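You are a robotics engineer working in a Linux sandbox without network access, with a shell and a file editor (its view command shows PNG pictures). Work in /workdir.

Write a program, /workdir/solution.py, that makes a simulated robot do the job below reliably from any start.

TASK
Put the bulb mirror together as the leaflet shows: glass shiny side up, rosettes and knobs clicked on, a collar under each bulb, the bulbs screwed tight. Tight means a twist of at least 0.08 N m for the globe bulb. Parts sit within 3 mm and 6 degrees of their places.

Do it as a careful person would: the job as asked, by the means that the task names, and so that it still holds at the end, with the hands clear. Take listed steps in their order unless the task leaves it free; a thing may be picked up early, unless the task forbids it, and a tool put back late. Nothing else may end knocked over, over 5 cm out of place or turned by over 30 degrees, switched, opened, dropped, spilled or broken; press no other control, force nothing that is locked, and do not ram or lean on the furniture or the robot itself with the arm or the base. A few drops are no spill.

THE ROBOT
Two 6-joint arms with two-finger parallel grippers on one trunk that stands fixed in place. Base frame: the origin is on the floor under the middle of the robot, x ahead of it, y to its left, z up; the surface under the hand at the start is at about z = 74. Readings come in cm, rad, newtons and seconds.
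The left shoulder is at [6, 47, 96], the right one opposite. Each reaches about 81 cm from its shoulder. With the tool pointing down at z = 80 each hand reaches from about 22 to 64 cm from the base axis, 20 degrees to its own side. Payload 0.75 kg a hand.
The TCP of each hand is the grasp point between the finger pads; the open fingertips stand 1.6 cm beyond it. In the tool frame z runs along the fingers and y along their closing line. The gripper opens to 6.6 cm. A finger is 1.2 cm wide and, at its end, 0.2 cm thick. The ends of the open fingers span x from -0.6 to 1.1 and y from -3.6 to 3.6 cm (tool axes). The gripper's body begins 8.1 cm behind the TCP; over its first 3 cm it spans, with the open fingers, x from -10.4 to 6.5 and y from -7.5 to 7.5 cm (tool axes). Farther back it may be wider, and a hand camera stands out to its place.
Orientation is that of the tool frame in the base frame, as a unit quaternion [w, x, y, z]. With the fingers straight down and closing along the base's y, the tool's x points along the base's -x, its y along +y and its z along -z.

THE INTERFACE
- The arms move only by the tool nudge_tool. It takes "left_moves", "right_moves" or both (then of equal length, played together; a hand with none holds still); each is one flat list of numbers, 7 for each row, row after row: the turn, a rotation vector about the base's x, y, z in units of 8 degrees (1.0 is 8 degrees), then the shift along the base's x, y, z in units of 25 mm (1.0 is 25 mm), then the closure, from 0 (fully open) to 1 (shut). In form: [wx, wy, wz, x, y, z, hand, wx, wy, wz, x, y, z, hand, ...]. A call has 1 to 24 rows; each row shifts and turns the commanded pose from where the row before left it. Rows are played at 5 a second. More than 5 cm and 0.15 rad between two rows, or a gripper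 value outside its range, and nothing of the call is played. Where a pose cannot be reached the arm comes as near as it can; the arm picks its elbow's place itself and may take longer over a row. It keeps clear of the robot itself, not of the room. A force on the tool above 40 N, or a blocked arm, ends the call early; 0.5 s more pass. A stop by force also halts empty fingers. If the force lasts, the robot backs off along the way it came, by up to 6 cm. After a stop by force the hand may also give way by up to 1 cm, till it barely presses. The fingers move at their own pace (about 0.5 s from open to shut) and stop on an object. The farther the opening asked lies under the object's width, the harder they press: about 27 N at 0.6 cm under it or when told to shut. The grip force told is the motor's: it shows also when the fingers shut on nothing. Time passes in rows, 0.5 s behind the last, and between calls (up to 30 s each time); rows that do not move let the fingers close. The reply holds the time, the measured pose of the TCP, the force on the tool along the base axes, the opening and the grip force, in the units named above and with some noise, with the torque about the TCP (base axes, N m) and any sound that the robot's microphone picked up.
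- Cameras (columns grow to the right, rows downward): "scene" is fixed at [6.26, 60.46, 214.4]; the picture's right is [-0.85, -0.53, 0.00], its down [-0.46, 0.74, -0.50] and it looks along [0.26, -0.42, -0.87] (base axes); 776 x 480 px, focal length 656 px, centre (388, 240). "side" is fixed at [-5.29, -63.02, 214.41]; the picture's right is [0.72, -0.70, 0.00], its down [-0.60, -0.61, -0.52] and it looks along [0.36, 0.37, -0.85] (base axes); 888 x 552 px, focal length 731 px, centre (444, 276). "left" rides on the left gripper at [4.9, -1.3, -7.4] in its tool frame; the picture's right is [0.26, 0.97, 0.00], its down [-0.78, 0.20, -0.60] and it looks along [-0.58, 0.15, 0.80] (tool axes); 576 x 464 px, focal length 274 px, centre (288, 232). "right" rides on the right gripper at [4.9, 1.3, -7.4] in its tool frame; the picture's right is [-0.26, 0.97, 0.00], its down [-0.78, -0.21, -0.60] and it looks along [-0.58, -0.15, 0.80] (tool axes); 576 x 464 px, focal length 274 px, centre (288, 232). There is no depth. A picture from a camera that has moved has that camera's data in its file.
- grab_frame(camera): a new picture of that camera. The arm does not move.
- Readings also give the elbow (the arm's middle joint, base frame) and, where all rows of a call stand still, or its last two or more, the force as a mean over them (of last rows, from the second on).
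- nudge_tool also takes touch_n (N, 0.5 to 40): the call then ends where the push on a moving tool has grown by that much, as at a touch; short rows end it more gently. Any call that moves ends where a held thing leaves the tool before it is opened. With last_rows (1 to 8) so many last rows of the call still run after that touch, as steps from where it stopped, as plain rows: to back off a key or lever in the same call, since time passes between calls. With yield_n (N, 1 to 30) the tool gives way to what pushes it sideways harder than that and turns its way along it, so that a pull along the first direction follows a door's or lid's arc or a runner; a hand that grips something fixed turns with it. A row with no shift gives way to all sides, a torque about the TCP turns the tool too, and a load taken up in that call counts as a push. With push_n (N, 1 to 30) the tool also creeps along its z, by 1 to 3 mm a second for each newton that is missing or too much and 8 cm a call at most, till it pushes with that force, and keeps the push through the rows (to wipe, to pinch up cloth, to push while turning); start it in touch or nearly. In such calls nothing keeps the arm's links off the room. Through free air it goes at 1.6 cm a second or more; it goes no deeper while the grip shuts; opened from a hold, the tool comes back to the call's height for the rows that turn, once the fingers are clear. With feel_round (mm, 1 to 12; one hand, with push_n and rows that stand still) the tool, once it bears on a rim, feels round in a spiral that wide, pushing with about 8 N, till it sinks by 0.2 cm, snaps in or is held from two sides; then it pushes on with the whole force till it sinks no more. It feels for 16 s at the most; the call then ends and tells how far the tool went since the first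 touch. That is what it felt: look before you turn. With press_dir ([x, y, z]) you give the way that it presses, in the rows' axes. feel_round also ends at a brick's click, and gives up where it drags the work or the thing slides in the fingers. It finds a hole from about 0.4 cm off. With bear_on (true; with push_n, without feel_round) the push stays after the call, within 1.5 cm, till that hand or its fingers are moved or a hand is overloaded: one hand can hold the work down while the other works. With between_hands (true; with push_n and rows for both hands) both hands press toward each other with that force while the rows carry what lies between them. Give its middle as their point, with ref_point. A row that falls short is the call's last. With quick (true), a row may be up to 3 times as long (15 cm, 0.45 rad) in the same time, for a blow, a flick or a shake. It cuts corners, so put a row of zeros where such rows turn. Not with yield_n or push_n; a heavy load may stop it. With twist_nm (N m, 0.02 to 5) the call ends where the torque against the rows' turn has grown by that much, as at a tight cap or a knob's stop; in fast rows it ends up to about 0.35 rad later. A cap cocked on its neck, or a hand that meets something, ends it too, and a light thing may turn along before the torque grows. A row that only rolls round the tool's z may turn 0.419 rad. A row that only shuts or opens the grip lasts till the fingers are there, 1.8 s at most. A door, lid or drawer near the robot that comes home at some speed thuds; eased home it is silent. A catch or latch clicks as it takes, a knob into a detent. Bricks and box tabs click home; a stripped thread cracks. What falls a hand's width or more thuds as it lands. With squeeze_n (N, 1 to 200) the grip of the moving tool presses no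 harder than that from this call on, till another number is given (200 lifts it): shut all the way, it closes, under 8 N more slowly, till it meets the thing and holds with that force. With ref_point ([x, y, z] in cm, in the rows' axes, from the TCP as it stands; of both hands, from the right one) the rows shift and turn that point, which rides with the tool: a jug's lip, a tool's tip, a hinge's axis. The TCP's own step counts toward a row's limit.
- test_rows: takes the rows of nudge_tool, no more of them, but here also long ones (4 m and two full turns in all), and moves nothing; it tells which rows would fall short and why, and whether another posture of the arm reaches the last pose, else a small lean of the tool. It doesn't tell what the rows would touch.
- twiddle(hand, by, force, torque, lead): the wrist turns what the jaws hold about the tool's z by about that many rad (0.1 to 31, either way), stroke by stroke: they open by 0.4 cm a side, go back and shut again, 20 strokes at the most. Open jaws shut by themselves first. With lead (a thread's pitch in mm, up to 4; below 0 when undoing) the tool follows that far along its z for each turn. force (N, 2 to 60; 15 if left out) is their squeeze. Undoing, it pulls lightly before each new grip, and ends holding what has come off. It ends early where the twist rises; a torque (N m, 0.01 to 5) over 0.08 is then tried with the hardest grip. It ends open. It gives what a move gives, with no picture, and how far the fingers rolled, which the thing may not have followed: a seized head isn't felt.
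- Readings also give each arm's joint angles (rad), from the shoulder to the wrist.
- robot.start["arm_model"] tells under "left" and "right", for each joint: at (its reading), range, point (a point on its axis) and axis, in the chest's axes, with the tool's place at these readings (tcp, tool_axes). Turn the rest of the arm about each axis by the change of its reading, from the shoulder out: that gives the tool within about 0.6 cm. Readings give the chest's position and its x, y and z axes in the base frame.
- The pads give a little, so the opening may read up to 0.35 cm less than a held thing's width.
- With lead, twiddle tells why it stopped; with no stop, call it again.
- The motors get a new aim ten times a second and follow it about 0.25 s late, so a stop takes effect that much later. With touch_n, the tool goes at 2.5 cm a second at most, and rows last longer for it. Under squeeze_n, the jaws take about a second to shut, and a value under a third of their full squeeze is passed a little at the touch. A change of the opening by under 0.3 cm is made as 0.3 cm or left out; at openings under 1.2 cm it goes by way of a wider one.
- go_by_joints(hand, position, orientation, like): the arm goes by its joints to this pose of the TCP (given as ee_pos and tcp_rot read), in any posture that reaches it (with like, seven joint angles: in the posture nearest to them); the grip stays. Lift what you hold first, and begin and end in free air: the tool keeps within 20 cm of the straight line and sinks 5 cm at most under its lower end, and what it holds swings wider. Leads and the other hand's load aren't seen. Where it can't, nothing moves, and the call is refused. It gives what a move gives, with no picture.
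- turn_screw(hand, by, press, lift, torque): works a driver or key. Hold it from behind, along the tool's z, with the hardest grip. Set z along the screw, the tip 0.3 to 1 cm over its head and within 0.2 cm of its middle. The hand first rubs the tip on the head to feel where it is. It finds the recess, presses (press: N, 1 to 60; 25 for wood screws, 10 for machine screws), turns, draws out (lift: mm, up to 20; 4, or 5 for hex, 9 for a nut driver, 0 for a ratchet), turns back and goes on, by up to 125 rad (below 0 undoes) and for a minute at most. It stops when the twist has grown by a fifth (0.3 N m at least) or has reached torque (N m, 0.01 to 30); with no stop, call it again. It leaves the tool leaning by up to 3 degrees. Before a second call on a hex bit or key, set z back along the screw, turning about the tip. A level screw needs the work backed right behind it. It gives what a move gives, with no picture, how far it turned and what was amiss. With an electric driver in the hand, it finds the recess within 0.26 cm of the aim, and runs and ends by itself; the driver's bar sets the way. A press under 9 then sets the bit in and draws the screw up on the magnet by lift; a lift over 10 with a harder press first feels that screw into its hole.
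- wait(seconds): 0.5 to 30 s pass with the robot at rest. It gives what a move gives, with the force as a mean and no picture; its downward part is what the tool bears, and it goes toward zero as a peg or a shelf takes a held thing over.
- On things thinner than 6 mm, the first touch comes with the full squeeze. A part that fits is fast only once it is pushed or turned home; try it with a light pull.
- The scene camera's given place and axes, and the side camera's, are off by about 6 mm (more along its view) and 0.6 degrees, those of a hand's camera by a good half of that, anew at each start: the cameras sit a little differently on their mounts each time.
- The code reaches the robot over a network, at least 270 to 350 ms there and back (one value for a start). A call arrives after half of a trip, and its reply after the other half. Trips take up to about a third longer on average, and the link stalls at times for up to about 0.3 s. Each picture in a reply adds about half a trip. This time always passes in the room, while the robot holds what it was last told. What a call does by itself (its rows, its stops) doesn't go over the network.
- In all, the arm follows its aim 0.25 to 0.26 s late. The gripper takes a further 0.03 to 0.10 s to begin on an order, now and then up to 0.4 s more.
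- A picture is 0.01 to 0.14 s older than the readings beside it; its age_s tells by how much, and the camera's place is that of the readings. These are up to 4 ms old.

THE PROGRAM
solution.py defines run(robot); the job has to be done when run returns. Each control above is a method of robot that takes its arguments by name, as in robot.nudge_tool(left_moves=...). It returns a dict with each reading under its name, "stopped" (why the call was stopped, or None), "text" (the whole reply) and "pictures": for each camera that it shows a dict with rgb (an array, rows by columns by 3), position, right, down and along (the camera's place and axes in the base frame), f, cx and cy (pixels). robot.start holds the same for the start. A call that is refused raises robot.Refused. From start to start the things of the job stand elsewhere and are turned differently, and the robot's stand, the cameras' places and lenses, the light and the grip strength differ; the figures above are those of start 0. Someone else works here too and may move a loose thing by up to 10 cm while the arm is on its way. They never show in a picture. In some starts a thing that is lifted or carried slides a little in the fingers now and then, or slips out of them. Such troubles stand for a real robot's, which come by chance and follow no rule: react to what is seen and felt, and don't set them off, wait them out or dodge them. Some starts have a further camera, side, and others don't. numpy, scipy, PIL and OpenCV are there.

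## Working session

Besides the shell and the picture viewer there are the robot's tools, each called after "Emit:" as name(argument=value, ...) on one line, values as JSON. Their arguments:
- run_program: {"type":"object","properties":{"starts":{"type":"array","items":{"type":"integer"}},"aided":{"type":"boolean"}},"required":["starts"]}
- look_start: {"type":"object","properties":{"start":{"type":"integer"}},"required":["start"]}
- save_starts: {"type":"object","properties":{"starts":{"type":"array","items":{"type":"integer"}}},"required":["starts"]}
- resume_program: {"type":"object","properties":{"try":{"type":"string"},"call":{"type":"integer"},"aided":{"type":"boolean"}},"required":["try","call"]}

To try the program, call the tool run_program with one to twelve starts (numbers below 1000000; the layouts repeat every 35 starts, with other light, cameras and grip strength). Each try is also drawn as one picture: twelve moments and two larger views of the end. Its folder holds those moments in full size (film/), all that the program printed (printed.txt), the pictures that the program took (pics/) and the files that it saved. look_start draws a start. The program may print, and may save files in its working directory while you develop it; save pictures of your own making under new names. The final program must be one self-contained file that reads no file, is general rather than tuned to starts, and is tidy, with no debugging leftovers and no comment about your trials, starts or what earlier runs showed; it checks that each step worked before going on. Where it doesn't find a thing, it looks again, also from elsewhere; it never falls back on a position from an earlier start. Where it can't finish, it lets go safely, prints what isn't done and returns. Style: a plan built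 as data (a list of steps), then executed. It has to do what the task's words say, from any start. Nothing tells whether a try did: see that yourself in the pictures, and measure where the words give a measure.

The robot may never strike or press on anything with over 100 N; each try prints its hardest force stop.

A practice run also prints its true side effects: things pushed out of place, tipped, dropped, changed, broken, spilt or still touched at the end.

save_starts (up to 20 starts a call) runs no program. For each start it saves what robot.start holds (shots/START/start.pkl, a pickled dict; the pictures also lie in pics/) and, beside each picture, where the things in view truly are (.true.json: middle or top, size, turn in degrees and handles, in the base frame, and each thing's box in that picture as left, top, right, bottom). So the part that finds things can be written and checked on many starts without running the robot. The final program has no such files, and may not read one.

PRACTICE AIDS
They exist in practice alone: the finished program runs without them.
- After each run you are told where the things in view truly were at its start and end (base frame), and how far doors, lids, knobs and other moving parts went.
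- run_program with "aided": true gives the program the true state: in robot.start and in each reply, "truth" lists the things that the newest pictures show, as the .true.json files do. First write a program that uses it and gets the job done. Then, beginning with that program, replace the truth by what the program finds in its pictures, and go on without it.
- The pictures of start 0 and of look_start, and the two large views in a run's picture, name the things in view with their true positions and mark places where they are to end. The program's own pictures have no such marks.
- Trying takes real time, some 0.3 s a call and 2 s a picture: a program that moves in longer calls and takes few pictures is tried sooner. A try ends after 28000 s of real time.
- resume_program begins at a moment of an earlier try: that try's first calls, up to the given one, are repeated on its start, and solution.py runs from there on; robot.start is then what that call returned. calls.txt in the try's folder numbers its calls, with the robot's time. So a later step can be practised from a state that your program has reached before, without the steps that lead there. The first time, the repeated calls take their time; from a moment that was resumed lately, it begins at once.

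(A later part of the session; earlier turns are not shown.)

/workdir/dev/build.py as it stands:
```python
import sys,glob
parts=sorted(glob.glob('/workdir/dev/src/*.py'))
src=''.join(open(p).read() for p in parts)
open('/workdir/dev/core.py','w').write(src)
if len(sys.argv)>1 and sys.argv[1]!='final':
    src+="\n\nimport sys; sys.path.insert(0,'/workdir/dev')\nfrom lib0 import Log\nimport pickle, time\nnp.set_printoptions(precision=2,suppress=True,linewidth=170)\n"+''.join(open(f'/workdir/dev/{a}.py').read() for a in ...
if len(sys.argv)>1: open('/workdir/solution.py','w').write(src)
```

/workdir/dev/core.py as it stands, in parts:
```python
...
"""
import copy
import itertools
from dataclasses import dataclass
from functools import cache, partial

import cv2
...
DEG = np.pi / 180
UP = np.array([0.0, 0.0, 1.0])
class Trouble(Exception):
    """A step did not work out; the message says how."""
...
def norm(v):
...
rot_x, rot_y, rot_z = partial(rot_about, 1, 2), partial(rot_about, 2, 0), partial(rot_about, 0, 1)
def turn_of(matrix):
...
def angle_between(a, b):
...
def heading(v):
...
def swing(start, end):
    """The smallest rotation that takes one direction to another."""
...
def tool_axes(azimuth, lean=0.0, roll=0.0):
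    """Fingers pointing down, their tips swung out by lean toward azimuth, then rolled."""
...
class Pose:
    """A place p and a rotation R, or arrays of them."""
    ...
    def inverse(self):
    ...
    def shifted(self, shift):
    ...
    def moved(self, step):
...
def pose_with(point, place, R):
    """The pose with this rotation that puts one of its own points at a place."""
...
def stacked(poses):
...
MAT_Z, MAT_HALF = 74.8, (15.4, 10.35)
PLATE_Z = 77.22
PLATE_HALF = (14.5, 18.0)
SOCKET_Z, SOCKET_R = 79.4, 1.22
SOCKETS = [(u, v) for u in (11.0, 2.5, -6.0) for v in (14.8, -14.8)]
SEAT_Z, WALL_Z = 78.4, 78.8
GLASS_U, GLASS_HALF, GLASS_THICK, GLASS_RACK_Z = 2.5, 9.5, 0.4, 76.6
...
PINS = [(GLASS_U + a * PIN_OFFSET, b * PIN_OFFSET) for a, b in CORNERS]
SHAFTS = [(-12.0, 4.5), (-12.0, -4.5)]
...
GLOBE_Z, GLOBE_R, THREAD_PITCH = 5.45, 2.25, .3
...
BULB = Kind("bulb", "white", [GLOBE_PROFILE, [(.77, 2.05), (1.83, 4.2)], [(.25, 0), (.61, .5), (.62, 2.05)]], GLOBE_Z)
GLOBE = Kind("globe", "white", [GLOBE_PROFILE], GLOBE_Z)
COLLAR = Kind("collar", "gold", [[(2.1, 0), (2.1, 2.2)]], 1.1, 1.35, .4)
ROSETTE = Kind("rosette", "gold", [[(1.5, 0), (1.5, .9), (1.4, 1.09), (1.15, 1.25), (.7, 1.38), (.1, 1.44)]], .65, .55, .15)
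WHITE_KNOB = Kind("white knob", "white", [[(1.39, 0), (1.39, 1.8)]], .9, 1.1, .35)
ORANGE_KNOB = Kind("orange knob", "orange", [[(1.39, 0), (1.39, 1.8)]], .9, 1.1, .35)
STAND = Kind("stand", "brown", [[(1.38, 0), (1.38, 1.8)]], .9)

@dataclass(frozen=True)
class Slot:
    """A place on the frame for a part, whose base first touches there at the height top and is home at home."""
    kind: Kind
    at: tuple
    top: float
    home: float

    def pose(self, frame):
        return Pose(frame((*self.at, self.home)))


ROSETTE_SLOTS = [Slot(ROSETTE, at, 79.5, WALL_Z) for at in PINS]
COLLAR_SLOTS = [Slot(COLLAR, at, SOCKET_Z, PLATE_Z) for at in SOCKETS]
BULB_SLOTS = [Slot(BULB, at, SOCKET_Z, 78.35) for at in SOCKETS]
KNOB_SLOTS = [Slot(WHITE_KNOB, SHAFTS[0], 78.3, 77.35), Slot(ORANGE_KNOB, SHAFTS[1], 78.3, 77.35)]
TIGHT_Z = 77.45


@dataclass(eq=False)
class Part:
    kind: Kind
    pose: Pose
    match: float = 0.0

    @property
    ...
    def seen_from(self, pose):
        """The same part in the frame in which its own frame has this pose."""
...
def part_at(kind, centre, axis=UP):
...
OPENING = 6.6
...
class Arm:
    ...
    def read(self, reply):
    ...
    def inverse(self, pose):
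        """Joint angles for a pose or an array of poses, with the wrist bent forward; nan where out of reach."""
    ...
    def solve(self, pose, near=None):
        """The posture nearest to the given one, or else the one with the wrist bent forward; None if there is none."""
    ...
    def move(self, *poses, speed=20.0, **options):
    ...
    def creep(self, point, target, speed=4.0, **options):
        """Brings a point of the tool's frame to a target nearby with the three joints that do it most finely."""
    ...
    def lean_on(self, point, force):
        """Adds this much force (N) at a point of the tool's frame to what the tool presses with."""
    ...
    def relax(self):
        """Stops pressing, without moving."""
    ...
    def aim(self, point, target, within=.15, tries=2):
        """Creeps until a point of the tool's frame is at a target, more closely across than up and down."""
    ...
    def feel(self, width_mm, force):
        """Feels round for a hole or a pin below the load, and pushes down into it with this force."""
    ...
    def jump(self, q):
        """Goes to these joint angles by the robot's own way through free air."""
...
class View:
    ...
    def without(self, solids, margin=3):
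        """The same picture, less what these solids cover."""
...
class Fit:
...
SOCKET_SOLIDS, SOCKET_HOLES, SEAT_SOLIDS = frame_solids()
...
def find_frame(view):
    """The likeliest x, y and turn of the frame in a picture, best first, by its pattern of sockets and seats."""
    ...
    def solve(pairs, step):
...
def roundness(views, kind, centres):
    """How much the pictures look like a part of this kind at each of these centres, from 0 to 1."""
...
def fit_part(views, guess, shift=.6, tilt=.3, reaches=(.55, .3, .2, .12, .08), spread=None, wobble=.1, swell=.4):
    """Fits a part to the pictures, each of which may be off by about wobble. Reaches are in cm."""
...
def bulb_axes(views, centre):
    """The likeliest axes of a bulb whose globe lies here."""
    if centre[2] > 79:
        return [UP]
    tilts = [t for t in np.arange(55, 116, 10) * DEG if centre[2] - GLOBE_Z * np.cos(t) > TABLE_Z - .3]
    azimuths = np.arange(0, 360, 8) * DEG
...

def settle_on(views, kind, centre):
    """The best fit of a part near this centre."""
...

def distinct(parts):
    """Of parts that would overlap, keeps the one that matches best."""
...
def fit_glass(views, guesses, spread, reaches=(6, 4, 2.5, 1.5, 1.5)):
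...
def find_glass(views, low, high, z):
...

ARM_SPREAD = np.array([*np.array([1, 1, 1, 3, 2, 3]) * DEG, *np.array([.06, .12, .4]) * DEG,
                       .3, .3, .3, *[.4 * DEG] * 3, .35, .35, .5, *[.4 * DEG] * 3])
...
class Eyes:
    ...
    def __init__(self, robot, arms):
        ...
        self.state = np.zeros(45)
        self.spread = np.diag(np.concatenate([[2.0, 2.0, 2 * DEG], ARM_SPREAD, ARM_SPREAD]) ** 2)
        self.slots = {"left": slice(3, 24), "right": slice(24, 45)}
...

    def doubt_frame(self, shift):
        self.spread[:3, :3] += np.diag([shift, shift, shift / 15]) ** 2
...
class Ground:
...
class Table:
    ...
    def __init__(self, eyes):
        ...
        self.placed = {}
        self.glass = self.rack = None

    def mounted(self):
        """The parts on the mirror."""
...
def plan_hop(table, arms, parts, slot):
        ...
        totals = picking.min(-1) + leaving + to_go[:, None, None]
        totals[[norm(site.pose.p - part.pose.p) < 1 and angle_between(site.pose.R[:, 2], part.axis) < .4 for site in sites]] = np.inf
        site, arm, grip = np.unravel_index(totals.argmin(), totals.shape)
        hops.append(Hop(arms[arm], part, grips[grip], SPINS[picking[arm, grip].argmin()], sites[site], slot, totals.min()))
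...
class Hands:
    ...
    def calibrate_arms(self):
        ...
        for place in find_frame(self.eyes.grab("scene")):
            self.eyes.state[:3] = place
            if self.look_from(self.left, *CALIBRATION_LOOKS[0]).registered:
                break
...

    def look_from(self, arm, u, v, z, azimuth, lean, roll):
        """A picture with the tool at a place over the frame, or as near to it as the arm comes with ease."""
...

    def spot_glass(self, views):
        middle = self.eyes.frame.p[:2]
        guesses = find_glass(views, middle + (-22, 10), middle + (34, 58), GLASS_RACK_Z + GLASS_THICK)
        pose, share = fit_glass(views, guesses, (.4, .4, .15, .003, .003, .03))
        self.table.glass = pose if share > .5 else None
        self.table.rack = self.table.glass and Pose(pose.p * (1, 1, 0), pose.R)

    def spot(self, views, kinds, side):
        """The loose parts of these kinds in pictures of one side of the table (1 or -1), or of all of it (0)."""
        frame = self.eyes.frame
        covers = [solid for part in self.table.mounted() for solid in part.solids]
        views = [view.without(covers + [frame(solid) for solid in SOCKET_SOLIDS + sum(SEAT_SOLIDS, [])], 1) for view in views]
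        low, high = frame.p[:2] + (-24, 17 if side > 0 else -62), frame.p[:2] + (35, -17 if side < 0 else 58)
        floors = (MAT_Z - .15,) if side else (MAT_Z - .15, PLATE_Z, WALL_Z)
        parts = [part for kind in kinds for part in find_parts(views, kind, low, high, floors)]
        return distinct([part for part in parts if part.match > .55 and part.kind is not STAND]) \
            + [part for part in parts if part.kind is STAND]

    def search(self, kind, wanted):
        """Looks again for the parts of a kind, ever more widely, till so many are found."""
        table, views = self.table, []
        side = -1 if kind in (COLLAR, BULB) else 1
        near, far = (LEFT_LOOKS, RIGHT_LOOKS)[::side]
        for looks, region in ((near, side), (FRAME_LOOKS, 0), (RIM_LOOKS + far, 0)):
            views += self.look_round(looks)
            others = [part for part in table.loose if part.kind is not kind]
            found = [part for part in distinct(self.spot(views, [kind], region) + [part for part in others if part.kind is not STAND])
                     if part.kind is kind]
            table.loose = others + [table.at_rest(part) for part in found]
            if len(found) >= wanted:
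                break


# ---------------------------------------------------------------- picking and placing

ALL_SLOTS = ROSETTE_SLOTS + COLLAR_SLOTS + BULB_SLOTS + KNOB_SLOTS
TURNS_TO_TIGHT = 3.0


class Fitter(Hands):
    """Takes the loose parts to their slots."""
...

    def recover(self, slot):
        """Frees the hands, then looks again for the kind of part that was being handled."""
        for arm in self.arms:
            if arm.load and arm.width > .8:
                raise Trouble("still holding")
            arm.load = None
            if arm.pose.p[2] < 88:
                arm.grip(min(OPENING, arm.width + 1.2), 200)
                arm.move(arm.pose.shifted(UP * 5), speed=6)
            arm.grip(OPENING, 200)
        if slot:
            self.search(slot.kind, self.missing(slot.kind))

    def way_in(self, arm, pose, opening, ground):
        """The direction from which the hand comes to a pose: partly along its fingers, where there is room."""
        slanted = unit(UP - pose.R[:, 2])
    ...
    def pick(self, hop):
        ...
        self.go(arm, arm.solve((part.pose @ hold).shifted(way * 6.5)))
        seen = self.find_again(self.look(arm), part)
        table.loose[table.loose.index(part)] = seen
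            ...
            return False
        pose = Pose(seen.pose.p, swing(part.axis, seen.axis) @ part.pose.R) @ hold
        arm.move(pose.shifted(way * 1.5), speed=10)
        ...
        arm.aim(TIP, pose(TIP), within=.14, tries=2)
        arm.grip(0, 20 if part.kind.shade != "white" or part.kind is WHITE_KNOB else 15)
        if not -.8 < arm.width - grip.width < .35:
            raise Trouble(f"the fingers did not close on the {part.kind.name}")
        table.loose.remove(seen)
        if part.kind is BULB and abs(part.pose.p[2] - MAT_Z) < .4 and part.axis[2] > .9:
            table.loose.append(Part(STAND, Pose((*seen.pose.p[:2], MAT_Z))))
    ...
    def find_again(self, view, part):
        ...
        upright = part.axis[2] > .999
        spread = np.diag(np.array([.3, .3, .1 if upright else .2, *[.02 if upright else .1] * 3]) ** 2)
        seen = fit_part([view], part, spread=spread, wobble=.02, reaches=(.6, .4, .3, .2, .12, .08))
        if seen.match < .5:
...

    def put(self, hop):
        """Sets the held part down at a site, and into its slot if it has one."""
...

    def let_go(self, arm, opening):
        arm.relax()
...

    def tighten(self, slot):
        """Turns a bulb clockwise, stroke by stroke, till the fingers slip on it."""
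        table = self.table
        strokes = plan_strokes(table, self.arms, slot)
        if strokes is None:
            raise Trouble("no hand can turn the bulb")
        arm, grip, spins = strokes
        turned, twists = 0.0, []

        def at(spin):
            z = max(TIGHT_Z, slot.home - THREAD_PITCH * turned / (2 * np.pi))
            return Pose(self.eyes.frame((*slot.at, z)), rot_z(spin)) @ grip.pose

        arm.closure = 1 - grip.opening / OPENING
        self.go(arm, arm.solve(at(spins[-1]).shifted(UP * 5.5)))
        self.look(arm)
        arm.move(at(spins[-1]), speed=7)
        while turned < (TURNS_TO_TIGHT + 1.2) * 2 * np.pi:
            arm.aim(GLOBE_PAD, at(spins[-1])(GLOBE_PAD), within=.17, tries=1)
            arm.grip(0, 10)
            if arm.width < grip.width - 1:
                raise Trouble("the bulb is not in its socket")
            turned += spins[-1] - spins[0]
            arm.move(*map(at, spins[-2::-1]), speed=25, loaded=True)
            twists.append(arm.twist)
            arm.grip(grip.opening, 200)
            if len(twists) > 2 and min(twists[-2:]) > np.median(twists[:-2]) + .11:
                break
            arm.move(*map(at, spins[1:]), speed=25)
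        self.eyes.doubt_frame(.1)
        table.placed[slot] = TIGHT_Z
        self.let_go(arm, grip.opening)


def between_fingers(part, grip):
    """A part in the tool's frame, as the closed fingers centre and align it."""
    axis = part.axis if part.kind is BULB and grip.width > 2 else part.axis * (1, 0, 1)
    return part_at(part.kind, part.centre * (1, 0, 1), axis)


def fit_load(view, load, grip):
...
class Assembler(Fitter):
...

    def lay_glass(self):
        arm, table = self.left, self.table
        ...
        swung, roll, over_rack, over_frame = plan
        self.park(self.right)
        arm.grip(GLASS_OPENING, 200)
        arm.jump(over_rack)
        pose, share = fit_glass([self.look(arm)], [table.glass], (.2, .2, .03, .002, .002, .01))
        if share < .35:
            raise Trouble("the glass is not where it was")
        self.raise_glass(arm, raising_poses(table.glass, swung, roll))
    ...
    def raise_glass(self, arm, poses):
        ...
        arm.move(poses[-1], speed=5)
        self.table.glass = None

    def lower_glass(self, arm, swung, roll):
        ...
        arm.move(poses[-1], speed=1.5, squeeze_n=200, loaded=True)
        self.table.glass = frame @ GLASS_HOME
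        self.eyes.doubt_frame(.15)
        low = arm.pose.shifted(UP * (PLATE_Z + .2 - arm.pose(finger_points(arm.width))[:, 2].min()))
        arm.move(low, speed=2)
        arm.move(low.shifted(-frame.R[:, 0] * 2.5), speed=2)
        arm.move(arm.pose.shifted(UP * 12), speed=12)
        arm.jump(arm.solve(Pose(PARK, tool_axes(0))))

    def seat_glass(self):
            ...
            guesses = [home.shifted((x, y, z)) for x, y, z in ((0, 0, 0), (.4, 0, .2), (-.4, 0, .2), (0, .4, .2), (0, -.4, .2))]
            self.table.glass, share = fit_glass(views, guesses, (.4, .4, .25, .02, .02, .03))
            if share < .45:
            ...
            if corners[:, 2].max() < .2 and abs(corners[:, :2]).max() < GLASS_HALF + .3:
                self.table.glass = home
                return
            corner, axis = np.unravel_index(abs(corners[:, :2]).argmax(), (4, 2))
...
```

```bash
cd /workdir/dev; cp -r src src_bak1; cat > /tmp/e.py <<'E'
from ed import *
# ---- base
between('a_base.py','@dataclass(frozen=True)\nclass Slot','TIGHT_Z = 77.45','''@dataclass(frozen=True)
class Slot:
    """A place on the frame for a part, whose base first touches there at the height top and is home at home.

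    The part may be let go as far as slack over its home; one that clicks has to be pushed there.
    """
    kind: Kind
    at: tuple
    top: float
    home: float
    slack: float = .2
    clicks: bool = True

    def pose(self, frame):
        return Pose(frame((*self.at, self.home)))


ROSETTE_SLOTS = [Slot(ROSETTE, at, 79.5, WALL_Z) for at in PINS]
COLLAR_SLOTS = [Slot(COLLAR, at, SOCKET_Z, PLATE_Z, .8, False) for at in SOCKETS]
BULB_SLOTS = [Slot(BULB, at, SOCKET_Z, 78.35, .4, False) for at in SOCKETS]
KNOB_SLOTS = [Slot(WHITE_KNOB, SHAFTS[0], 78.3, 77.35), Slot(ORANGE_KNOB, SHAFTS[1], 78.3, 77.35)]
ALL_SLOTS = ROSETTE_SLOTS + COLLAR_SLOTS + BULB_SLOTS + KNOB_SLOTS
''')
sub('a_base.py','    match: float = 0.0\n','    match: float = 1.0\n')
sub('a_base.py','class Part:\n','class Part:\n    """A part at a pose; match tells how well the pictures bear that out."""\n')
sub('a_base.py','import copy\nimport itertools\n','import copy\nimport itertools\nfrom collections import Counter\nfrom contextlib import suppress\n')
# ---- vision
sub('c_vision2.py','''    """The likeliest axes of a bulb whose globe lies here."""
    if centre[2] > 79:
        return [UP]
''','''    """The likeliest axes of a lying bulb whose globe is here."""
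''')
between('c_vision2.py','def settle_on(','def distinct(','''def settle_on(views, kind, centre, lying):
    """The best fit of a part near this centre; only a bulb is ever taken as lying."""
    if kind is not BULB:
        return fit_part(views, part_at(kind, centre), tilt=.02 if kind is STAND else .25)
    globe = fit_part(views, part_at(GLOBE, centre), shift=1.0, tilt=.01, reaches=(.6, .3))
    return max((fit_part(views, part_at(kind, globe.centre, axis), shift=.3, tilt=.2 if lying else .02)
                for axis in (bulb_axes(views, globe.centre) if lying else [UP])), key=lambda part: part.match)


def find_parts(views, kind, frame, low, high, most=8):
    """The parts of a kind that the pictures show between two corners on the table, best match first."""
    cell = .4
    grid = np.stack([*np.meshgrid(np.arange(low[0], high[0], cell), np.arange(low[1], high[1], cell), [0], indexing="ij")], -1)[:, :, 0]
    local = frame.inverse()(grid)[..., :2]
    on_frame, on_glass = np.all(abs(local) < PLATE_HALF, -1), np.all(abs(local - (GLASS_U, 0)) < GLASS_HALF + 1, -1)
    floor = np.select([on_glass, on_frame], [WALL_Z, PLATE_Z], MAT_Z - .15)
    layers = {False: floor + kind.middle[2]}
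    if kind is BULB:
        layers = {False: np.where(on_frame, BULB_SLOTS[0].home, MAT_Z) + GLOBE_Z, True: floor + GLOBE_R}
    peaks = []
    for lying, heights in layers.items():
        centres = grid + UP * heights[..., None]
        votes = np.vstack([roundness(views, kind, rows.reshape(-1, 3)).reshape(rows.shape[:2])
                           for rows in np.array_split(centres, len(centres) // 60 + 1)]).astype(np.float32)
        tops = (votes >= cv2.dilate(votes, np.ones((7, 7)))) & (votes > .22)
        peaks += zip(votes[tops], centres[tops], itertools.repeat(lying))
    parts = []
    for _, centre, lying in sorted(peaks, key=lambda peak: -peak[0])[:2 * most + 2]:
        if all(norm(centre - part.centre) > kind.radius for part in parts if part.match > .6):
            parts.append(settle_on(views, kind, centre, lying))
    return distinct([part for part in parts if part.match > .3])


''')
# ---- eyes
sub('d_eyes.py','''    def doubt_frame(self, shift):''','''    def guess_frame(self, place):
        """Forgets where the frame was, and takes it to be at about this x, y and turn."""
        self.state[:3], self.spread[:3], self.spread[:, :3] = place, 0, 0
        self.spread[:3, :3] = np.diag(FRAME_SPREAD ** 2)

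    def doubt_frame(self, shift):''')
sub('d_eyes.py','np.concatenate([[2.0, 2.0, 2 * DEG], ARM_SPREAD','np.concatenate([FRAME_SPREAD, ARM_SPREAD')
sub('d_eyes.py','ARM_SPREAD = np','FRAME_SPREAD = np.array([2.0, 2.0, 2 * DEG])\nARM_SPREAD = np')
# ---- table
sub('e_table.py','''        self.glass = self.rack = None

''','''        self.loose_glass = self.rack = None
        self.glass_seated = False

    @property
    def glass(self):
        return self.eyes.frame @ GLASS_HOME if self.glass_seated else self.loose_glass

    def missing(self, kind):
        return [slot for slot in ALL_SLOTS if slot.kind is kind and slot not in self.placed]

''')
# ---- routes
sub('f_routes.py','''        totals[[norm(site.pose.p - part.pose.p) < 1 and angle_between(site.pose.R[:, 2], part.axis) < .4 for site in sites]] = np.inf
''','''        totals[[site is not goal and norm(site.pose.p - part.pose.p) < 1 and site.pose.R[:, 2] @ part.axis > .92
                for site in sites]] = np.inf
''')
# ---- hands
sub('g_hands.py',"            self.eyes.state[:3] = place\n","            self.eyes.guess_frame(place)\n")
sub('g_hands.py','''    def look_from(self''','''    def follow_frame(self):
        """Finds the frame again, in case it has been moved."""
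        self.eyes.doubt_frame(.7)
        if any(view.registered for view in self.look_round(FRAME_LOOKS[::2])):
            return
        for arm in self.arms:
            self.park(arm)
        for place in [*find_frame(self.eyes.grab("scene")), self.eyes.state[:3].copy()]:
            self.eyes.guess_frame(place)
            if sum(view.registered for view in self.look_round(FRAME_LOOKS)) > 1:
                return
        raise Trouble("the frame cannot be found")

    def look_from(self''')
between('g_hands.py','    def spot_glass(',None,'''    def spot_glass(self, views):
        middle = self.eyes.frame.p[:2]
        guesses = find_glass(views, middle + (-22, 10), middle + (34, 58), GLASS_RACK_Z + GLASS_THICK)
        pose, share = fit_glass(views, guesses, (.4, .4, .15, .003, .003, .03))
        self.table.loose_glass = pose if share > .5 else None
        self.table.rack = Pose(pose.p * (1, 1, 0), pose.R) if share > .5 else None

    def spot(self, views, kinds, side):
        """The loose parts of these kinds in pictures of one side of the table (1 or -1), or of all of it (0)."""
        frame, mounted = self.eyes.frame, self.table.mounted()
        covers = [solid for part in mounted for solid in part.solids]
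        views = [view.without(covers + [frame(solid) for solid in SOCKET_SOLIDS + sum(SEAT_SOLIDS, [])], 1) for view in views]
        low, high = frame.p[:2] + (-26, 17 if side > 0 else -62), frame.p[:2] + (35, -17 if side < 0 else 58)
        parts = [part for kind in kinds for part in find_parts(views, kind, frame, low, high)]
        loose = distinct(mounted + [part for part in parts if part.match > .5 and part.kind is not STAND])
        return [part for part in parts if part in loose or part.kind is STAND]

    def look_closer(self, part):
        """Replaces a part of which the pictures left a doubt by what two near ones show, if they show it."""
        table, (u, v, _) = self.table, self.eyes.frame.inverse()(part.centre)
        bearing = heading(part.centre - (self.left if v > 0 else self.right).shoulder) / DEG
        views = self.look_round([(u, v, 20, bearing + turn, 0, 0) for turn in (-35, 35)])
        table.loose.remove(part)
        seen = settle_on(views, part.kind, part.centre, lying=part.axis[2] < .9)
        if seen.match > .55:
            table.loose.append(table.at_rest(Part(seen.kind, seen.pose)))

    def search(self, kind):
        """Looks again for the parts of a kind, ever more widely, till all that are still needed are found."""
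        table, views = self.table, []
        side = -1 if kind in (COLLAR, BULB) else 1
        near, far = (LEFT_LOOKS, RIGHT_LOOKS)[::side]
        for looks, region in ((near, side), (FRAME_LOOKS, 0), (RIM_LOOKS + far, 0)):
            views += self.look_round(looks)
            others = [part for part in table.loose if part.kind is not kind]
            found = distinct(self.spot(views, [kind], region) + [part for part in others if part.kind is not STAND])
            table.loose = others + [table.at_rest(part) for part in found if part.kind is kind]
            if len(self.sure_parts(kind)) >= len(table.missing(kind)):
                break

    def sure_parts(self, kind):
        """The loose parts of a kind, after a closer look at the doubtful ones."""
        for part in [part for part in self.table.loose if part.kind is kind and part.match < .78]:
            self.look_closer(part)
        return distinct([part for part in self.table.loose if part.kind is kind])
''')
# ---- parts
between('h_parts.py','ALL_SLOTS =','    def way_in(','''LEAST_TURNS, MOST_TURNS = 2.9, 4.4


class Fitter(Hands):
    """Takes the loose parts to their slots."""

    hop = None

    def fit(self, slot):
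        """Brings a part to its slot, by way of other places where one hand cannot do it."""
        table = self.table
        for _ in range(8):
            parts = self.sure_parts(slot.kind)
            place = slot.pose(self.eyes.frame).p
            in_the_way = [part for part in parts if norm((part.centre - place)[:2]) < 2 * slot.kind.radius]
            for part in in_the_way:
                if norm(part.pose.p - place) < .35 and part.axis[2] > .99:
                    table.loose.remove(part)
                    table.placed[slot] = slot.home
                    return
            self.hop = hop = plan_hop(table, self.arms, in_the_way or parts, slot)
            if hop is None:
                raise Trouble(f"no {slot.kind.name} is within reach")
            if self.pick(hop):
                self.put(hop, [hop.site])
            if slot in table.placed:
                return
        raise Trouble(f"the {slot.kind.name} does not get to its place")

    def free_hands(self):
        """Puts aside what a hand still holds and draws both hands up; tells whether a part was put aside."""
        put_aside = False
        for arm in self.arms:
            if arm.load and arm.width > self.hop.grip.width - 1:
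                put_aside = self.put_aside(self.hop)
            arm.load = None
            if arm.pose.p[2] < 88:
                self.let_go(arm, min(OPENING, arm.width + 1.2))
            arm.grip(OPENING, 200)
        return put_aside

    def put_aside(self, hop):
        """Sets the held part down at a free place, or else lowers it onto whatever is under it."""
        arm, table = hop.arm, self.table
        sites = [site for site in stopovers(table, table.ground(), hop.part.kind) if site.slot not in (hop.goal, hop.site.slot or hop.goal)]
        with suppress(Trouble):
            arm.move(arm.pose.shifted(UP * 2.5), speed=4, loaded=True)
            self.put(hop, sites + [Site(hop.part.pose)] * bool(hop.part.kind is not BULB or hop.part.axis[2] < .9))
            return True
        if arm.load and arm.width > hop.grip.width - 1:
            points = arm.pose(np.vstack([finger_points(arm.width), *arm.load.solids]))
            arm.move(arm.pose.shifted(-UP * (points[:, 2] - table.ground().around(points)[:, 0]).min()), speed=4, loaded=True)
        return False

''')
between('h_parts.py','        seen = self.find_again(self.look(arm), part)','        pose = Pose(seen.pose.p, swing','''        view = self.look(arm)
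        table.loose.remove(part)
        seen = self.find_again(view, part)
        if norm(seen.centre - part.centre) > .7 or angle_between(seen.axis, part.axis) > 12 * DEG:
            table.loose.append(Part(seen.kind, seen.pose, 0.0))
            return False
''')
sub('h_parts.py','20 if part.kind.shade != "white" or part.kind is WHITE_KNOB else 15','15 if part.kind is BULB else 20')
sub('h_parts.py','        table.loose.remove(seen)\n','')
sub('h_parts.py','''        spread = np.diag(np.array([.3, .3, .1 if upright else .2, *[.02 if upright else .1] * 3]) ** 2)
''','''        tilt = .015 if upright or part.kind is BULB else .1
        spread = np.diag(np.array([.3, .3, .1 if upright else .25, tilt, tilt, tilt]) ** 2)
''')
between('h_parts.py','    def put(self, hop):','    def let_go(','''    def put(self, hop, sites):
        """Sets the held part down at the easiest of these sites, and into its slot if it has one."""
        arm, grip, table, kind = hop.arm, hop.grip, self.table, hop.part.kind
        poses = stacked([site.pose @ spun(arm.load.pose.inverse()) for site in sites])
        costs = efforts(arm, poses, table.ground(), grip.opening)
        if not np.isfinite(costs.min(initial=np.inf)):
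            raise Trouble(f"the {kind.name} cannot be set down as it is held")
        best = np.unravel_index(costs.argmin(), costs.shape)
        site, pose, slot = sites[best[0]], poses[best], sites[best[0]].slot

        def over(height):
            goal = slot.pose(self.eyes.frame).shifted(UP * (slot.top - slot.home)) if slot else site.pose
            return pose_with(arm.load.pose.p, goal.p + UP * height, swing(pose.R @ arm.load.axis, goal.R[:, 2]) @ pose.R)

        self.go(arm, arm.solve(over(2.6)))
        for _ in range(3):
            self.check_load(arm, grip)
            arm.move(over(.9), speed=6)
            if slot is None:
                arm.move(over(-.15), speed=3, loaded=True)
                break
            self.check_load(arm, grip)
            arm.move(over(.4), speed=3)
            if self.set_in(arm, slot):
                break
            arm.relax()
            arm.move(over(2.6), speed=4, loaded=True)
        else:
            raise Trouble(f"the {kind.name} does not go into its place")
        part = arm.load.seen_from(arm.pose)
        if slot is hop.goal:
            table.placed[slot] = slot.home
        elif slot:
            table.loose.append(Part(kind, slot.pose(self.eyes.frame)))
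        else:
            table.loose.append(table.at_rest(Part(kind, part.pose, float(part.axis[2] > .99))))
        self.let_go(arm, grip.opening)

    def set_in(self, arm, slot):
        """Lowers the part onto its pin or into its hole, feeling for that if need be; tells whether it went home."""
        point, place = arm.load.pose.p, slot.pose(self.eyes.frame).p * (1, 1, 0)
        arm.heard = ""

        def below(z):
            return arm.pose(point)[2] < z

        def clicked():
            return slot.clicks and "snap" in arm.heard

        arm.aim(point, place + UP * (slot.top + .35))
        arm.creep(point, place + UP * (slot.top - .9), speed=2, loaded=True)
        self.eyes.doubt_frame(.05)
        if not clicked() and not below(slot.top - .3):
            arm.feel(4, 10 if slot.clicks else 4)
            self.eyes.doubt_frame(.15)
        if not clicked() and not below(slot.top - .3):
            return False
        if not clicked() and not below(slot.home + .25):
            arm.creep(point, arm.pose(point) * (1, 1, 0) + UP * (slot.home - .35), loaded=True)
        for _ in range(5 if slot.clicks else not below(slot.home + .2)):
            if not clicked():
                arm.lean_on(point, -UP * 4)
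        return clicked() or below(slot.home + slot.slack)

''')
between('h_parts.py','    def tighten(','def between_fingers(','''    def tighten(self, slot):
        """Turns a bulb clockwise, stroke by stroke, till the twist has risen and the fingers slip on it."""
        table = self.table
        strokes = plan_strokes(table, self.arms, slot)
        if strokes is None:
            raise Trouble("no hand can turn the bulb")
        arm, grip, spins = strokes
        stroke, twists = (spins[-1] - spins[0]) / (2 * np.pi), []

        def at(spin):
            return Pose(self.eyes.frame((*slot.at, table.placed[slot])), rot_z(spin)) @ grip.pose

        arm.closure = 1 - grip.opening / OPENING
        self.go(arm, arm.solve(at(spins[-1]).shifted(UP * 5.5)))
        if self.offset_in(slot, [self.look(arm)]) > 1.0:
            del table.placed[slot]
            raise Trouble("the bulb is not in its socket")
        arm.move(at(spins[-1]), speed=7)
        while True:
            arm.aim(GLOBE_PAD, at(spins[-1])(GLOBE_PAD), within=.17, tries=1)
            arm.grip(0, 10)
            table.placed[slot] = max(TIGHT_Z + .01, table.placed[slot] - THREAD_PITCH * stroke)
            arm.move(*map(at, spins[-2::-1]), speed=25, loaded=True)
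            twists.append(arm.twist)
            turns = len(twists) * stroke
            if turns > MOST_TURNS or turns > LEAST_TURNS and min(twists[-2:]) > np.median(twists[:-2]) + .11:
                break
            arm.grip(grip.opening, 200)
            arm.move(*map(at, spins[1:]), speed=25)
        self.eyes.doubt_frame(.1)
        self.let_go(arm, grip.opening)
        if self.offset_in(slot, [self.look(arm)]) > .45:
            table.placed[slot] = (slot.home + TIGHT_Z) / 2
            raise Trouble("the bulb has not gone all the way down")
        table.placed[slot] = TIGHT_Z

    def offset_in(self, slot, views):
        """How far the pictures show a slot's part from where it should be; infinite if they do not show it."""
        part = Part(slot.kind, Pose(self.eyes.frame((*slot.at, self.table.placed[slot]))))
        bulbs = [other for other in self.table.mounted() if other.kind is BULB and norm(other.centre - part.centre) > .1]
        views = [view.without([solid for other in bulbs for solid in other.solids
                               if norm(other.centre - view.pose.p) < norm(part.centre - view.pose.p)]) for view in views]
        seen = fit_part(views, Part(GLOBE, part.pose) if slot.kind is BULB else part, shift=.4, tilt=.02, wobble=.05)
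        return norm(seen.centre - part.centre) if seen.match > .35 else np.inf

    def inspect(self):
        """Looks at all that has been mounted; what is not at its place counts as missing again."""
        views = [view for view in self.look_round(FRAME_LOOKS) if view.registered]
        if len(views) < 2:
            raise Trouble("the frame is not where it was")
        amiss = [slot for slot in self.table.placed if self.offset_in(slot, views) > .5]
        for slot in amiss:
            del self.table.placed[slot]
        if amiss:
            raise Trouble("not in place: " + ", ".join(slot.kind.name for slot in amiss))


''')
# ---- glass
sub('i_glass.py','        table.glass = pose\n','        table.loose_glass = pose\n')
sub('i_glass.py','        self.table.glass = None\n','        self.table.loose_glass = None\n')
sub('i_glass.py','        self.table.glass = frame @ GLASS_HOME\n','        self.table.loose_glass = frame @ GLASS_HOME\n')
sub('i_glass.py','self.table.glass, share = fit_glass','self.table.loose_glass, share = fit_glass')
sub('i_glass.py','                self.table.glass = home\n','                self.table.glass_seated = True\n')
sub('i_glass.py','''        self.park(self.right)
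        arm.grip(GLASS_OPENING, 200)
        arm.jump(over_rack)
''','''        arm.grip(GLASS_OPENING, 200)
        self.go(arm, over_rack)
        if abs(arm.joints - over_rack).max() > .3:
            arm.jump(over_rack)
''')
sub('i_glass.py','''        arm.move(low.shifted(-frame.R[:, 0] * 2.5), speed=2)
        arm.move(arm.pose.shifted(UP * 12), speed=12)
        arm.jump(arm.solve(Pose(PARK, tool_axes(0))))
''','''        arm.move(low.shifted(-frame.R[:, 0] * 2.0), speed=2)
        arm.move(arm.pose.shifted(UP * 2.5 + frame.R[:, 0] * .2), arm.pose.shifted(UP * 12 + frame.R[:, 0] * 2), speed=10)
        self.park(arm)
''')
sub('i_glass.py','''    def lay_glass(self):''','''    def recover(self, slot):
        """After a trouble: frees the hands, then looks again for the frame and for what has been lost."""
        put_aside = self.free_hands()
        if self.table.floor is None:
            return
        self.follow_frame()
        if slot and slot not in self.table.placed and not put_aside:
            self.search(slot.kind)

    def stand_clear(self):
        self.free_hands()
        for arm in self.arms:
            self.park(arm)

    def lay_glass(self):''')
between('j_plan.py','@dataclass',None,'''TRIES = 6


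@dataclass(eq=False)
class Step:
    """Something to do. A step for a slot is done while the slot's part sits no higher than height."""
    name: str
    action: object
    slot: Slot = None
    height: float = None
    finished: bool = False

    def is_done(self, job):
        return job.table.placed.get(self.slot, np.inf) <= self.height if self.slot else self.finished

    def carry_out(self, job):
        self.action(job, *[self.slot] * bool(self.slot))
        self.finished = True


def build_plan():
    """The leaflet's steps in order; far places come first, so that the hands never reach over a bulb."""
    def fitting(verb, slots):
        return [Step(f"{verb} the {slot.kind.name} at {slot.at}", Assembler.fit, slot, slot.home) for slot in slots]

    plan = [Step("calibrate the cameras", Assembler.calibrate_cameras),
            Step("find the frame", Assembler.calibrate_arms),
            Step("map the table", Assembler.map_table),
            Step("lay the glass", Assembler.lay_glass),
            Step("seat the glass", Assembler.seat_glass),
            *fitting("click on", ROSETTE_SLOTS),
            *fitting("slip on", COLLAR_SLOTS),
            Step("check the rosettes and collars", Assembler.inspect)]
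    for slot in BULB_SLOTS:
        plan += [*fitting("set in", [slot]), Step(f"screw tight the bulb at {slot.at}", Assembler.tighten, slot, TIGHT_Z)]
    return plan + [*fitting("click on", KNOB_SLOTS), Step("check the mirror", Assembler.inspect)]


def execute(job, plan):
    """Always does the first step that is not done, sorting things out after a trouble, till one fails too often."""
    failures, troubled = Counter(), False
    while step := next((step for step in plan if not step.is_done(job)), None):
        if max(failures.values(), default=0) >= TRIES:
            break
        try:
            if troubled:
                job.recover(step.slot)
            step.carry_out(job)
            troubled = False
        except (Trouble, job.robot.Refused) as trouble:
            print(f"{step.name}: {trouble}")
            failures[step] += 1
            troubled = True


def run(robot):
    job, plan = Assembler(robot), build_plan()
    execute(job, plan)
    with suppress(Trouble, robot.Refused):
        job.stand_clear()
    left = [step.name for step in plan if not step.is_done(job)]
    print("Not done: " + "; ".join(left) if left else "The mirror is put together.")
''')
E
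python3 /tmp/e.py
cat > h0.py <<'E'
# development harness: logging, checkpoints
import os, traceback, json, glob
START=int(os.getcwd().split('start')[-1].split('_')[0]) if 'start' in os.getcwd() else -1
CFG=json.load(open('/workdir/dev/cfg.json'))
KINDS={k.name:k for k in (BULB,COLLAR,ROSETTE,WHITE_KNOB,ORANGE_KNOB,STAND)}
pp=lambda P: None if P is None else (P.p,P.R)
up=lambda t: None if t is None else Pose(*t)
def state_of(job):
    T=job.table
    return dict(state=job.eyes.state.copy(),spread=job.eyes.spread.copy(),floor=None if T.floor is None else T.floor.astype(np.float32),loose=[(p.kind.name,pp(p.pose),p.match) for p in T.loose],
      placed={ALL_SLOTS.index(s):z for s,z in T.placed.items()},glass=pp(T.loose_glass),seated=T.glass_seated,rack=pp(T.rack),arms=[(a.command,a.bias,a.closure,a.astray,a.joints,a.width,a.load and (a.load.kind.name,pp(a.load.pose))) for a in job.arms])
def restore(job,S):
    T=job.table; job.eyes.state=S['state']; job.eyes.spread=S['spread']; T.floor=S['floor']; T.loose=[Part(KINDS[n],up(p),m) for n,p,m in S['loose']]
    T.placed={ALL_SLOTS[i]:z for i,z in S['placed'].items()}; T.loose_glass=up(S['glass']); T.rack=up(S['rack']); T.glass_seated=S.get('seated',bool(S['placed']))
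    for a,(c,b,cl,ast,q,w,l) in zip(job.arms,S['arms']):
        a.command,a.bias,a.closure,a.astray,a.joints,a.width=c,b,cl,ast,q,w; a.errors=job.eyes.state[job.eyes.slots[a.name]]; a.load=l and Part(KINDS[l[0]],up(l[1]))
DF=open('detail.txt','w') if START>=0 else sys.stdout
def P(*a,**k): _print(*a,**k,file=DF); DF.flush()
_print=print
def print(*a,**k):
    P('>>>',*a,**k); _print('@%d'%G['rb'].n,*[str(x)[:150] for x in a],**k); sys.stdout.flush()
class Rec:
    def __init__(s,robot,start=None,n=0):
        s.r=robot; s.Refused=robot.Refused; s.start=start or robot.start; s.n=n; s.t=0; s.f=open('log.pkl','wb'); s.truth=None
        pickle.dump({k:({c:dict(p) for c,p in v.items()} if k=='pictures' else v) for k,v in s.start.items()},open('start.pkl','wb'))
    def __getattr__(s,n):
        def f(**k):
            r=getattr(s.r,n)(**k); s.n+=1; s.t=r.get('t',s.t); s.truth=r.get('truth',s.truth); s.last=r
            pickle.dump((s.n,n,k,{a:b for a,b in r.items() if a!='pictures'}),s.f); s.f.flush()
            if r.get('heard','snap')!='snap' or 'out of reach' in r['text']: print('!!',r.get('heard',''),[l[58:130] for l in r['text'].split('\n') if 'out of reach' in l] or '')
            return r
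        return f
def hook(cls,name,after=None,before=None):
    old=getattr(cls,name) if cls else globals()[name]
    def new(*a,**k):
        if before: before(*a,**k)
        r=old(*a,**k)
        if after: after(r,*a,**k)
        return r
    setattr(cls,name,new) if cls else globals().__setitem__(name,new)
G={}
def lean_in(held): return np.arctan2(-held.axis[0],-held.axis[2])/DEG
def near_truth(part):
    T=[t for t in (G['rb'].truth or []) if part.kind.name in t['name'] and 'frame' not in t['name'] and (part.kind is not BULB or 'globe' in t['name'])]
    c=part.pose((0,0,part.kind.height/2)); F=[t for t in (G['rb'].truth or []) if 'frame' in t['name']]
    if not T or not F: return ''
    c=c-[*(G['job'].eyes.frame.p[:2]-F[0]['centre'][:2]),0]; t=min(T,key=lambda t:norm(t['centre']-c))
    return ' truth%s t%d'%(np.round((c-t['centre'])*10).astype(int),t['tilt']) if norm(c-t['centre'])<3 else ''
def saw(v,eyes,arm,*a):
    j=G['job']; S=state_of(j); S['floor']=None; S['spread']=S['spread'].astype(np.float32)
    pickle.dump(dict(n=G['rb'].n,tag=G.get('tag'),arm=arm.name,jpg=cv2.imencode('.png',v.rgb)[1],f=v.f,centre=v.centre,pose=pp(v.pose),tool=pp(v.tool),reg=v.registered,S=S,truth=G['rb'].truth),G['vf']); G['vf'].flush()
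    G['regs']=G.get('regs','')+'-+'[v.registered]
def desc(p): return '%s%s m%.2f'%(np.round(p.centre,1),'' if p.axis[2]>.999 else ' t%.0f a%.0f'%(angle_between(p.axis,UP)/DEG,heading(p.axis)/DEG),p.match)
def install():
    hook(Eyes,'look',saw)
    hook(None,'plan_hop',lambda h,*a: P('  hop',h and '%s %s lean %.0f open %.1f -> %s cost %.1f'%(h.arm.name,desc(h.part),np.arctan2(-h.grip.pose.R[2,0],-h.grip.pose.R[2,2])/DEG,h.grip.opening,'goal' if h.site.slot is h.goal else np.round(h.site.pose.p,1),h.cost),'@%d'%G['rb'].n))
    hook(None,'plan_strokes',lambda h,*a: P('  strokes',h and (h[0].name,round(np.arctan2(-h[1].pose.R[2,0],-h[1].pose.R[2,2])/DEG),h[2][[0,-1]]/DEG)))
    hook(None,'plan_glass',lambda h,*a: P('  glassplan',h))
    hook(None,'fit_glass',lambda r,*a: P('  glass',(G['job'].eyes.frame.inverse()@r[0]).p,turn_of((G['job'].eyes.frame.inverse()@r[0]).R)/DEG,'%.2f'%r[1],[(t['centre'],t['yaw'],t['tilt']) for t in (G['rb'].truth or []) if 'glass' in t['name'] or 'frame' in t['name']] or ''))
    hook(Fitter,'find_again',lambda r,j,v,p: P('   again',np.round((r.centre-p.centre)*10,1),'%.0f'%(angle_between(r.axis,p.axis)/DEG),near_truth(r)))
    hook(None,'fit_load',lambda r,v,l,g: P('   load %.2f'%r.match,r.centre,'lean %.0f y %.0f'%(lean_in(r),np.arcsin(r.axis[1])/DEG),'reg' if v.registered else '',near_truth(r.seen_from(v.tool))))
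    def at_slot(tag):
        def f(r,a,*x,**k):
            if G.get('in'): P(' %s%s'%(tag,np.round(((G['job'].eyes.frame.inverse()@a.pose)(a.load.pose.p)-(*G['in'].at,G['in'].home))*10,1)),(str(G['rb'].last['stopped'])[29:60] if tag=='F' else ''),end='')
        return f
    hook(Arm,'creep',at_slot('c')); hook(Arm,'feel',at_slot('F')); hook(Arm,'lean_on',at_slot('L'))
    def inned(r,j,a,slot):
        G['in']=None; P(' F',G['rb'].last[a.name+'_ft_force'][2],a.heard)
        if not r or slot.clicks and not a.heard: print('set_in',slot.kind.name,r,a.heard)
    hook(Fitter,'set_in',inned,lambda j,a,slot: (G.update({'in':slot}),P('   in',end='')))
    hook(Hands,'map_table',lambda r,j: P('  found',{k:[round(p.match,2) for p in j.table.loose if p.kind.name==k] for k in KINDS}))
    hook(Hands,'search',lambda r,j,k: P('  search',k.name,[desc(p) for p in j.table.loose if p.kind is k]))
    hook(Hands,'look_closer',lambda r,j,p: P('  closer',p.kind.name,desc(p),'->',desc(j.table.loose[-1]) if j.table.loose and j.table.loose[-1].kind is p.kind and norm(j.table.loose[-1].centre-p.centre)<3 else None))
    def fitted(r,views,guess,*a,**k):
        if sys._getframe(2).f_code.co_name=='offset_in': P('   at %s m%.2f'%(guess.kind.name,r.match),np.round((r.centre-guess.centre)*10,1),''.join('-+'[v.registered] for v in views))
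    hook(None,'fit_part',fitted)
    def gripped(r,a,w,sq=None):
        if G.get('tag','').startswith('screw') and w>1: P(' %.2f'%G.get('tw',0),end='')
    hook(Arm,'grip',gripped,lambda a,*x: G.update(tw=a.twist))
class Stop(Exception): pass
def run(robot):
    global TRIES
    C={**CFG.get('*',{}),**CFG.get(str(START),{})}; first=0; TRIES=C.get('tries',TRIES); plan=build_plan(); index={id(s):i for i,s in enumerate(plan)}
    if 'at' in C:
        d='/workdir/runs/'+C['at'][0]; n=C['at'][1]; f=open(d+'/looks.pkl','rb')
        while (L:=pickle.load(f))['n']!=n: pass
        S=L['S']; S['spread']=S['spread'].astype(float); S['floor']=pickle.load(open(sorted(glob.glob(d+'/cp*.pkl'),key=os.path.getmtime)[-1],'rb'))[1]['floor']
        rb=Rec(robot,pickle.load(open(d+'/start.pkl','rb')),n); job=Assembler(rb); restore(job,S)
        G.update(rb=rb,job=job,vf=open('looks.pkl','wb')); install(); return experiment(job)
    if 'resume' in C:
        d='/workdir/runs/'+C['resume'][0]; first=C['resume'][1]; n,S=pickle.load(open(f'{d}/cp{first}.pkl','rb')); rb=Rec(robot,pickle.load(open(d+'/start.pkl','rb')),n)
        job=Assembler(rb); restore(job,S)
    else: rb=Rec(robot); job=Assembler(rb)
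    G.update(rb=rb,job=job,vf=open('looks.pkl','wb')); install()
    plan=[s for i,s in enumerate(plan) if i not in C.get('skip',[]) and i<=C.get('last',99) and (i>=first or s.slot and s.is_done(job))]
    def before(step,job):
        i=index[id(step)]; P('  regs',G.get('regs'),'cpu %.0f'%(time.process_time()-G.get('t0',0))); G.update({'tag':step.name,'in':None,'regs':'','t0':time.process_time()})
        if not os.path.exists(f'cp{i}.pkl'): pickle.dump((rb.n,state_of(job)),open(f'cp{i}.pkl','wb'))
        P(f'#{i} call {rb.n} t {rb.t:.0f} {step.name}')
    hook(Step,'carry_out',None,before)
    try:
        execute(job,plan); pickle.dump((rb.n,state_of(job)),open('cp%d.pkl'%(C.get('last',98)+1),'wb')); P('#end call',rb.n)
        with suppress(Trouble,robot.Refused): job.stand_clear()
    except Exception: _print(traceback.format_exc()[-900:])
    print('left',[index[id(s)] for s in plan if not s.is_done(job)],'cpu %.0f'%time.process_time())
E
python3 build.py h0 && python3 build.py && python3 -m pyflakes ../solution.py 2>&1 | head; python3 -c "
from core import *
print([(i,s.name[:22]) for i,s in enumerate(build_plan())])"
echo '{"*":{"tries":2,"skip":[3,4,5,6,7,8,9,10,11,12,13,14,15,17,19,21,23,25,27]}}' > cfg.json
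```

```text
python3.13: No module named pyflakes
[(0, 'calibrate the cameras'), (1, 'find the frame'), (2, 'map the table'), (3, 'lay the glass'), (4, 'seat the glass'), (5, 'click on the rosette a'), (6, 'click on the rosette a'), (7, 'click on the rosette a'), (8, 'click on the rosette a'), (9, 'slip on the collar at '), (10, 'slip on the collar at '), (11, 'slip on the collar at '), (12, 'slip on the collar at '), (13, 'slip on the collar at '), (14, 'slip on the collar at '), (15, 'set in the bulb at (11'), (16, 'screw tight the bulb a'), (17, 'set in the bulb at (11'), (18, 'screw tight the bulb a'), (19, 'set in the bulb at (2.'), (20, 'screw tight the bulb a'), (21, 'set in the bulb at (2.'), (22, 'screw tight the bulb a'), (23, 'set in the bulb at (-6'), (24, 'screw tight the bulb a'), (25, 'set in the bulb at (-6'), (26, 'screw tight the bulb a'), (27, 'click on the white kno'), (28, 'click on the orange kn')]Traceback (most recent call last):
  File "/tmp/e.py", line 1, in <module>
    from ed import *
ModuleNotFoundError: No module named 'ed'
```

```bash
cd /workdir/dev; cp h0.py /tmp/h0.py; PYTHONPATH=/workdir/dev python3 /tmp/e.py && python3 build.py h0 && python3 build.py && python3 -c "
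from core import *
print([(i,s.name[:12]) for i,s in enumerate(build_plan())][14:])"
cat > lint.py <<'E'
import ast,sys,builtins
src=open(sys.argv[1]).read(); t=ast.parse(src)
defs=set(dir(builtins)); uses={}; attrs=set(); methods={}
for n in ast.walk(t):
    if isinstance(n,(ast.FunctionDef,ast.ClassDef)): defs.add(n.name); methods[n.name]=n.lineno
    elif isinstance(n,ast.arg): defs.add(n.arg)
    elif isinstance(n,ast.alias): defs.add((n.asname or n.name).split('.')[0]); methods[(n.asname or n.name)]=0
    elif isinstance(n,ast.ExceptHandler) and n.name: defs.add(n.name)
    elif isinstance(n,ast.Name):
        if isinstance(n.ctx,ast.Load): uses[n.id]=n.lineno
        else: defs.add(n.id); methods.setdefault(n.id,n.lineno)
    elif isinstance(n,ast.Attribute): attrs.add(n.attr)
print('undefined',[(k,v) for k,v in uses.items() if k not in defs]); print('unused',[k for k in methods if k not in uses and k not in attrs and not k.startswith('_')])
print('long',[i+1 for i,l in enumerate(src.split('\n')) if len(l)>130],'lines',src.count('\n'))
E
python3 lint.py core.py
echo '{"*":{"tries":2,"skip":[3,4,5,6,7,8,9,10,11,12,13,14,15,17,19,21,23,25,27]}}' > cfg.json
```

```text
[(14, 'slip on the '), (15, 'check the ro'), (16, 'set in the b'), (17, 'screw tight '), (18, 'set in the b'), (19, 'screw tight '), (20, 'set in the b'), (21, 'screw tight '), (22, 'set in the b'), (23, 'screw tight '), (24, 'set in the b'), (25, 'screw tight '), (26, 'set in the b'), (27, 'screw tight '), (28, 'click on the'), (29, 'click on the'), (30, 'check the mi')]
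undefined []
unused ['run', 'on_level']
long [694, 969, 1047, 1325, 1773] lines 2233
```

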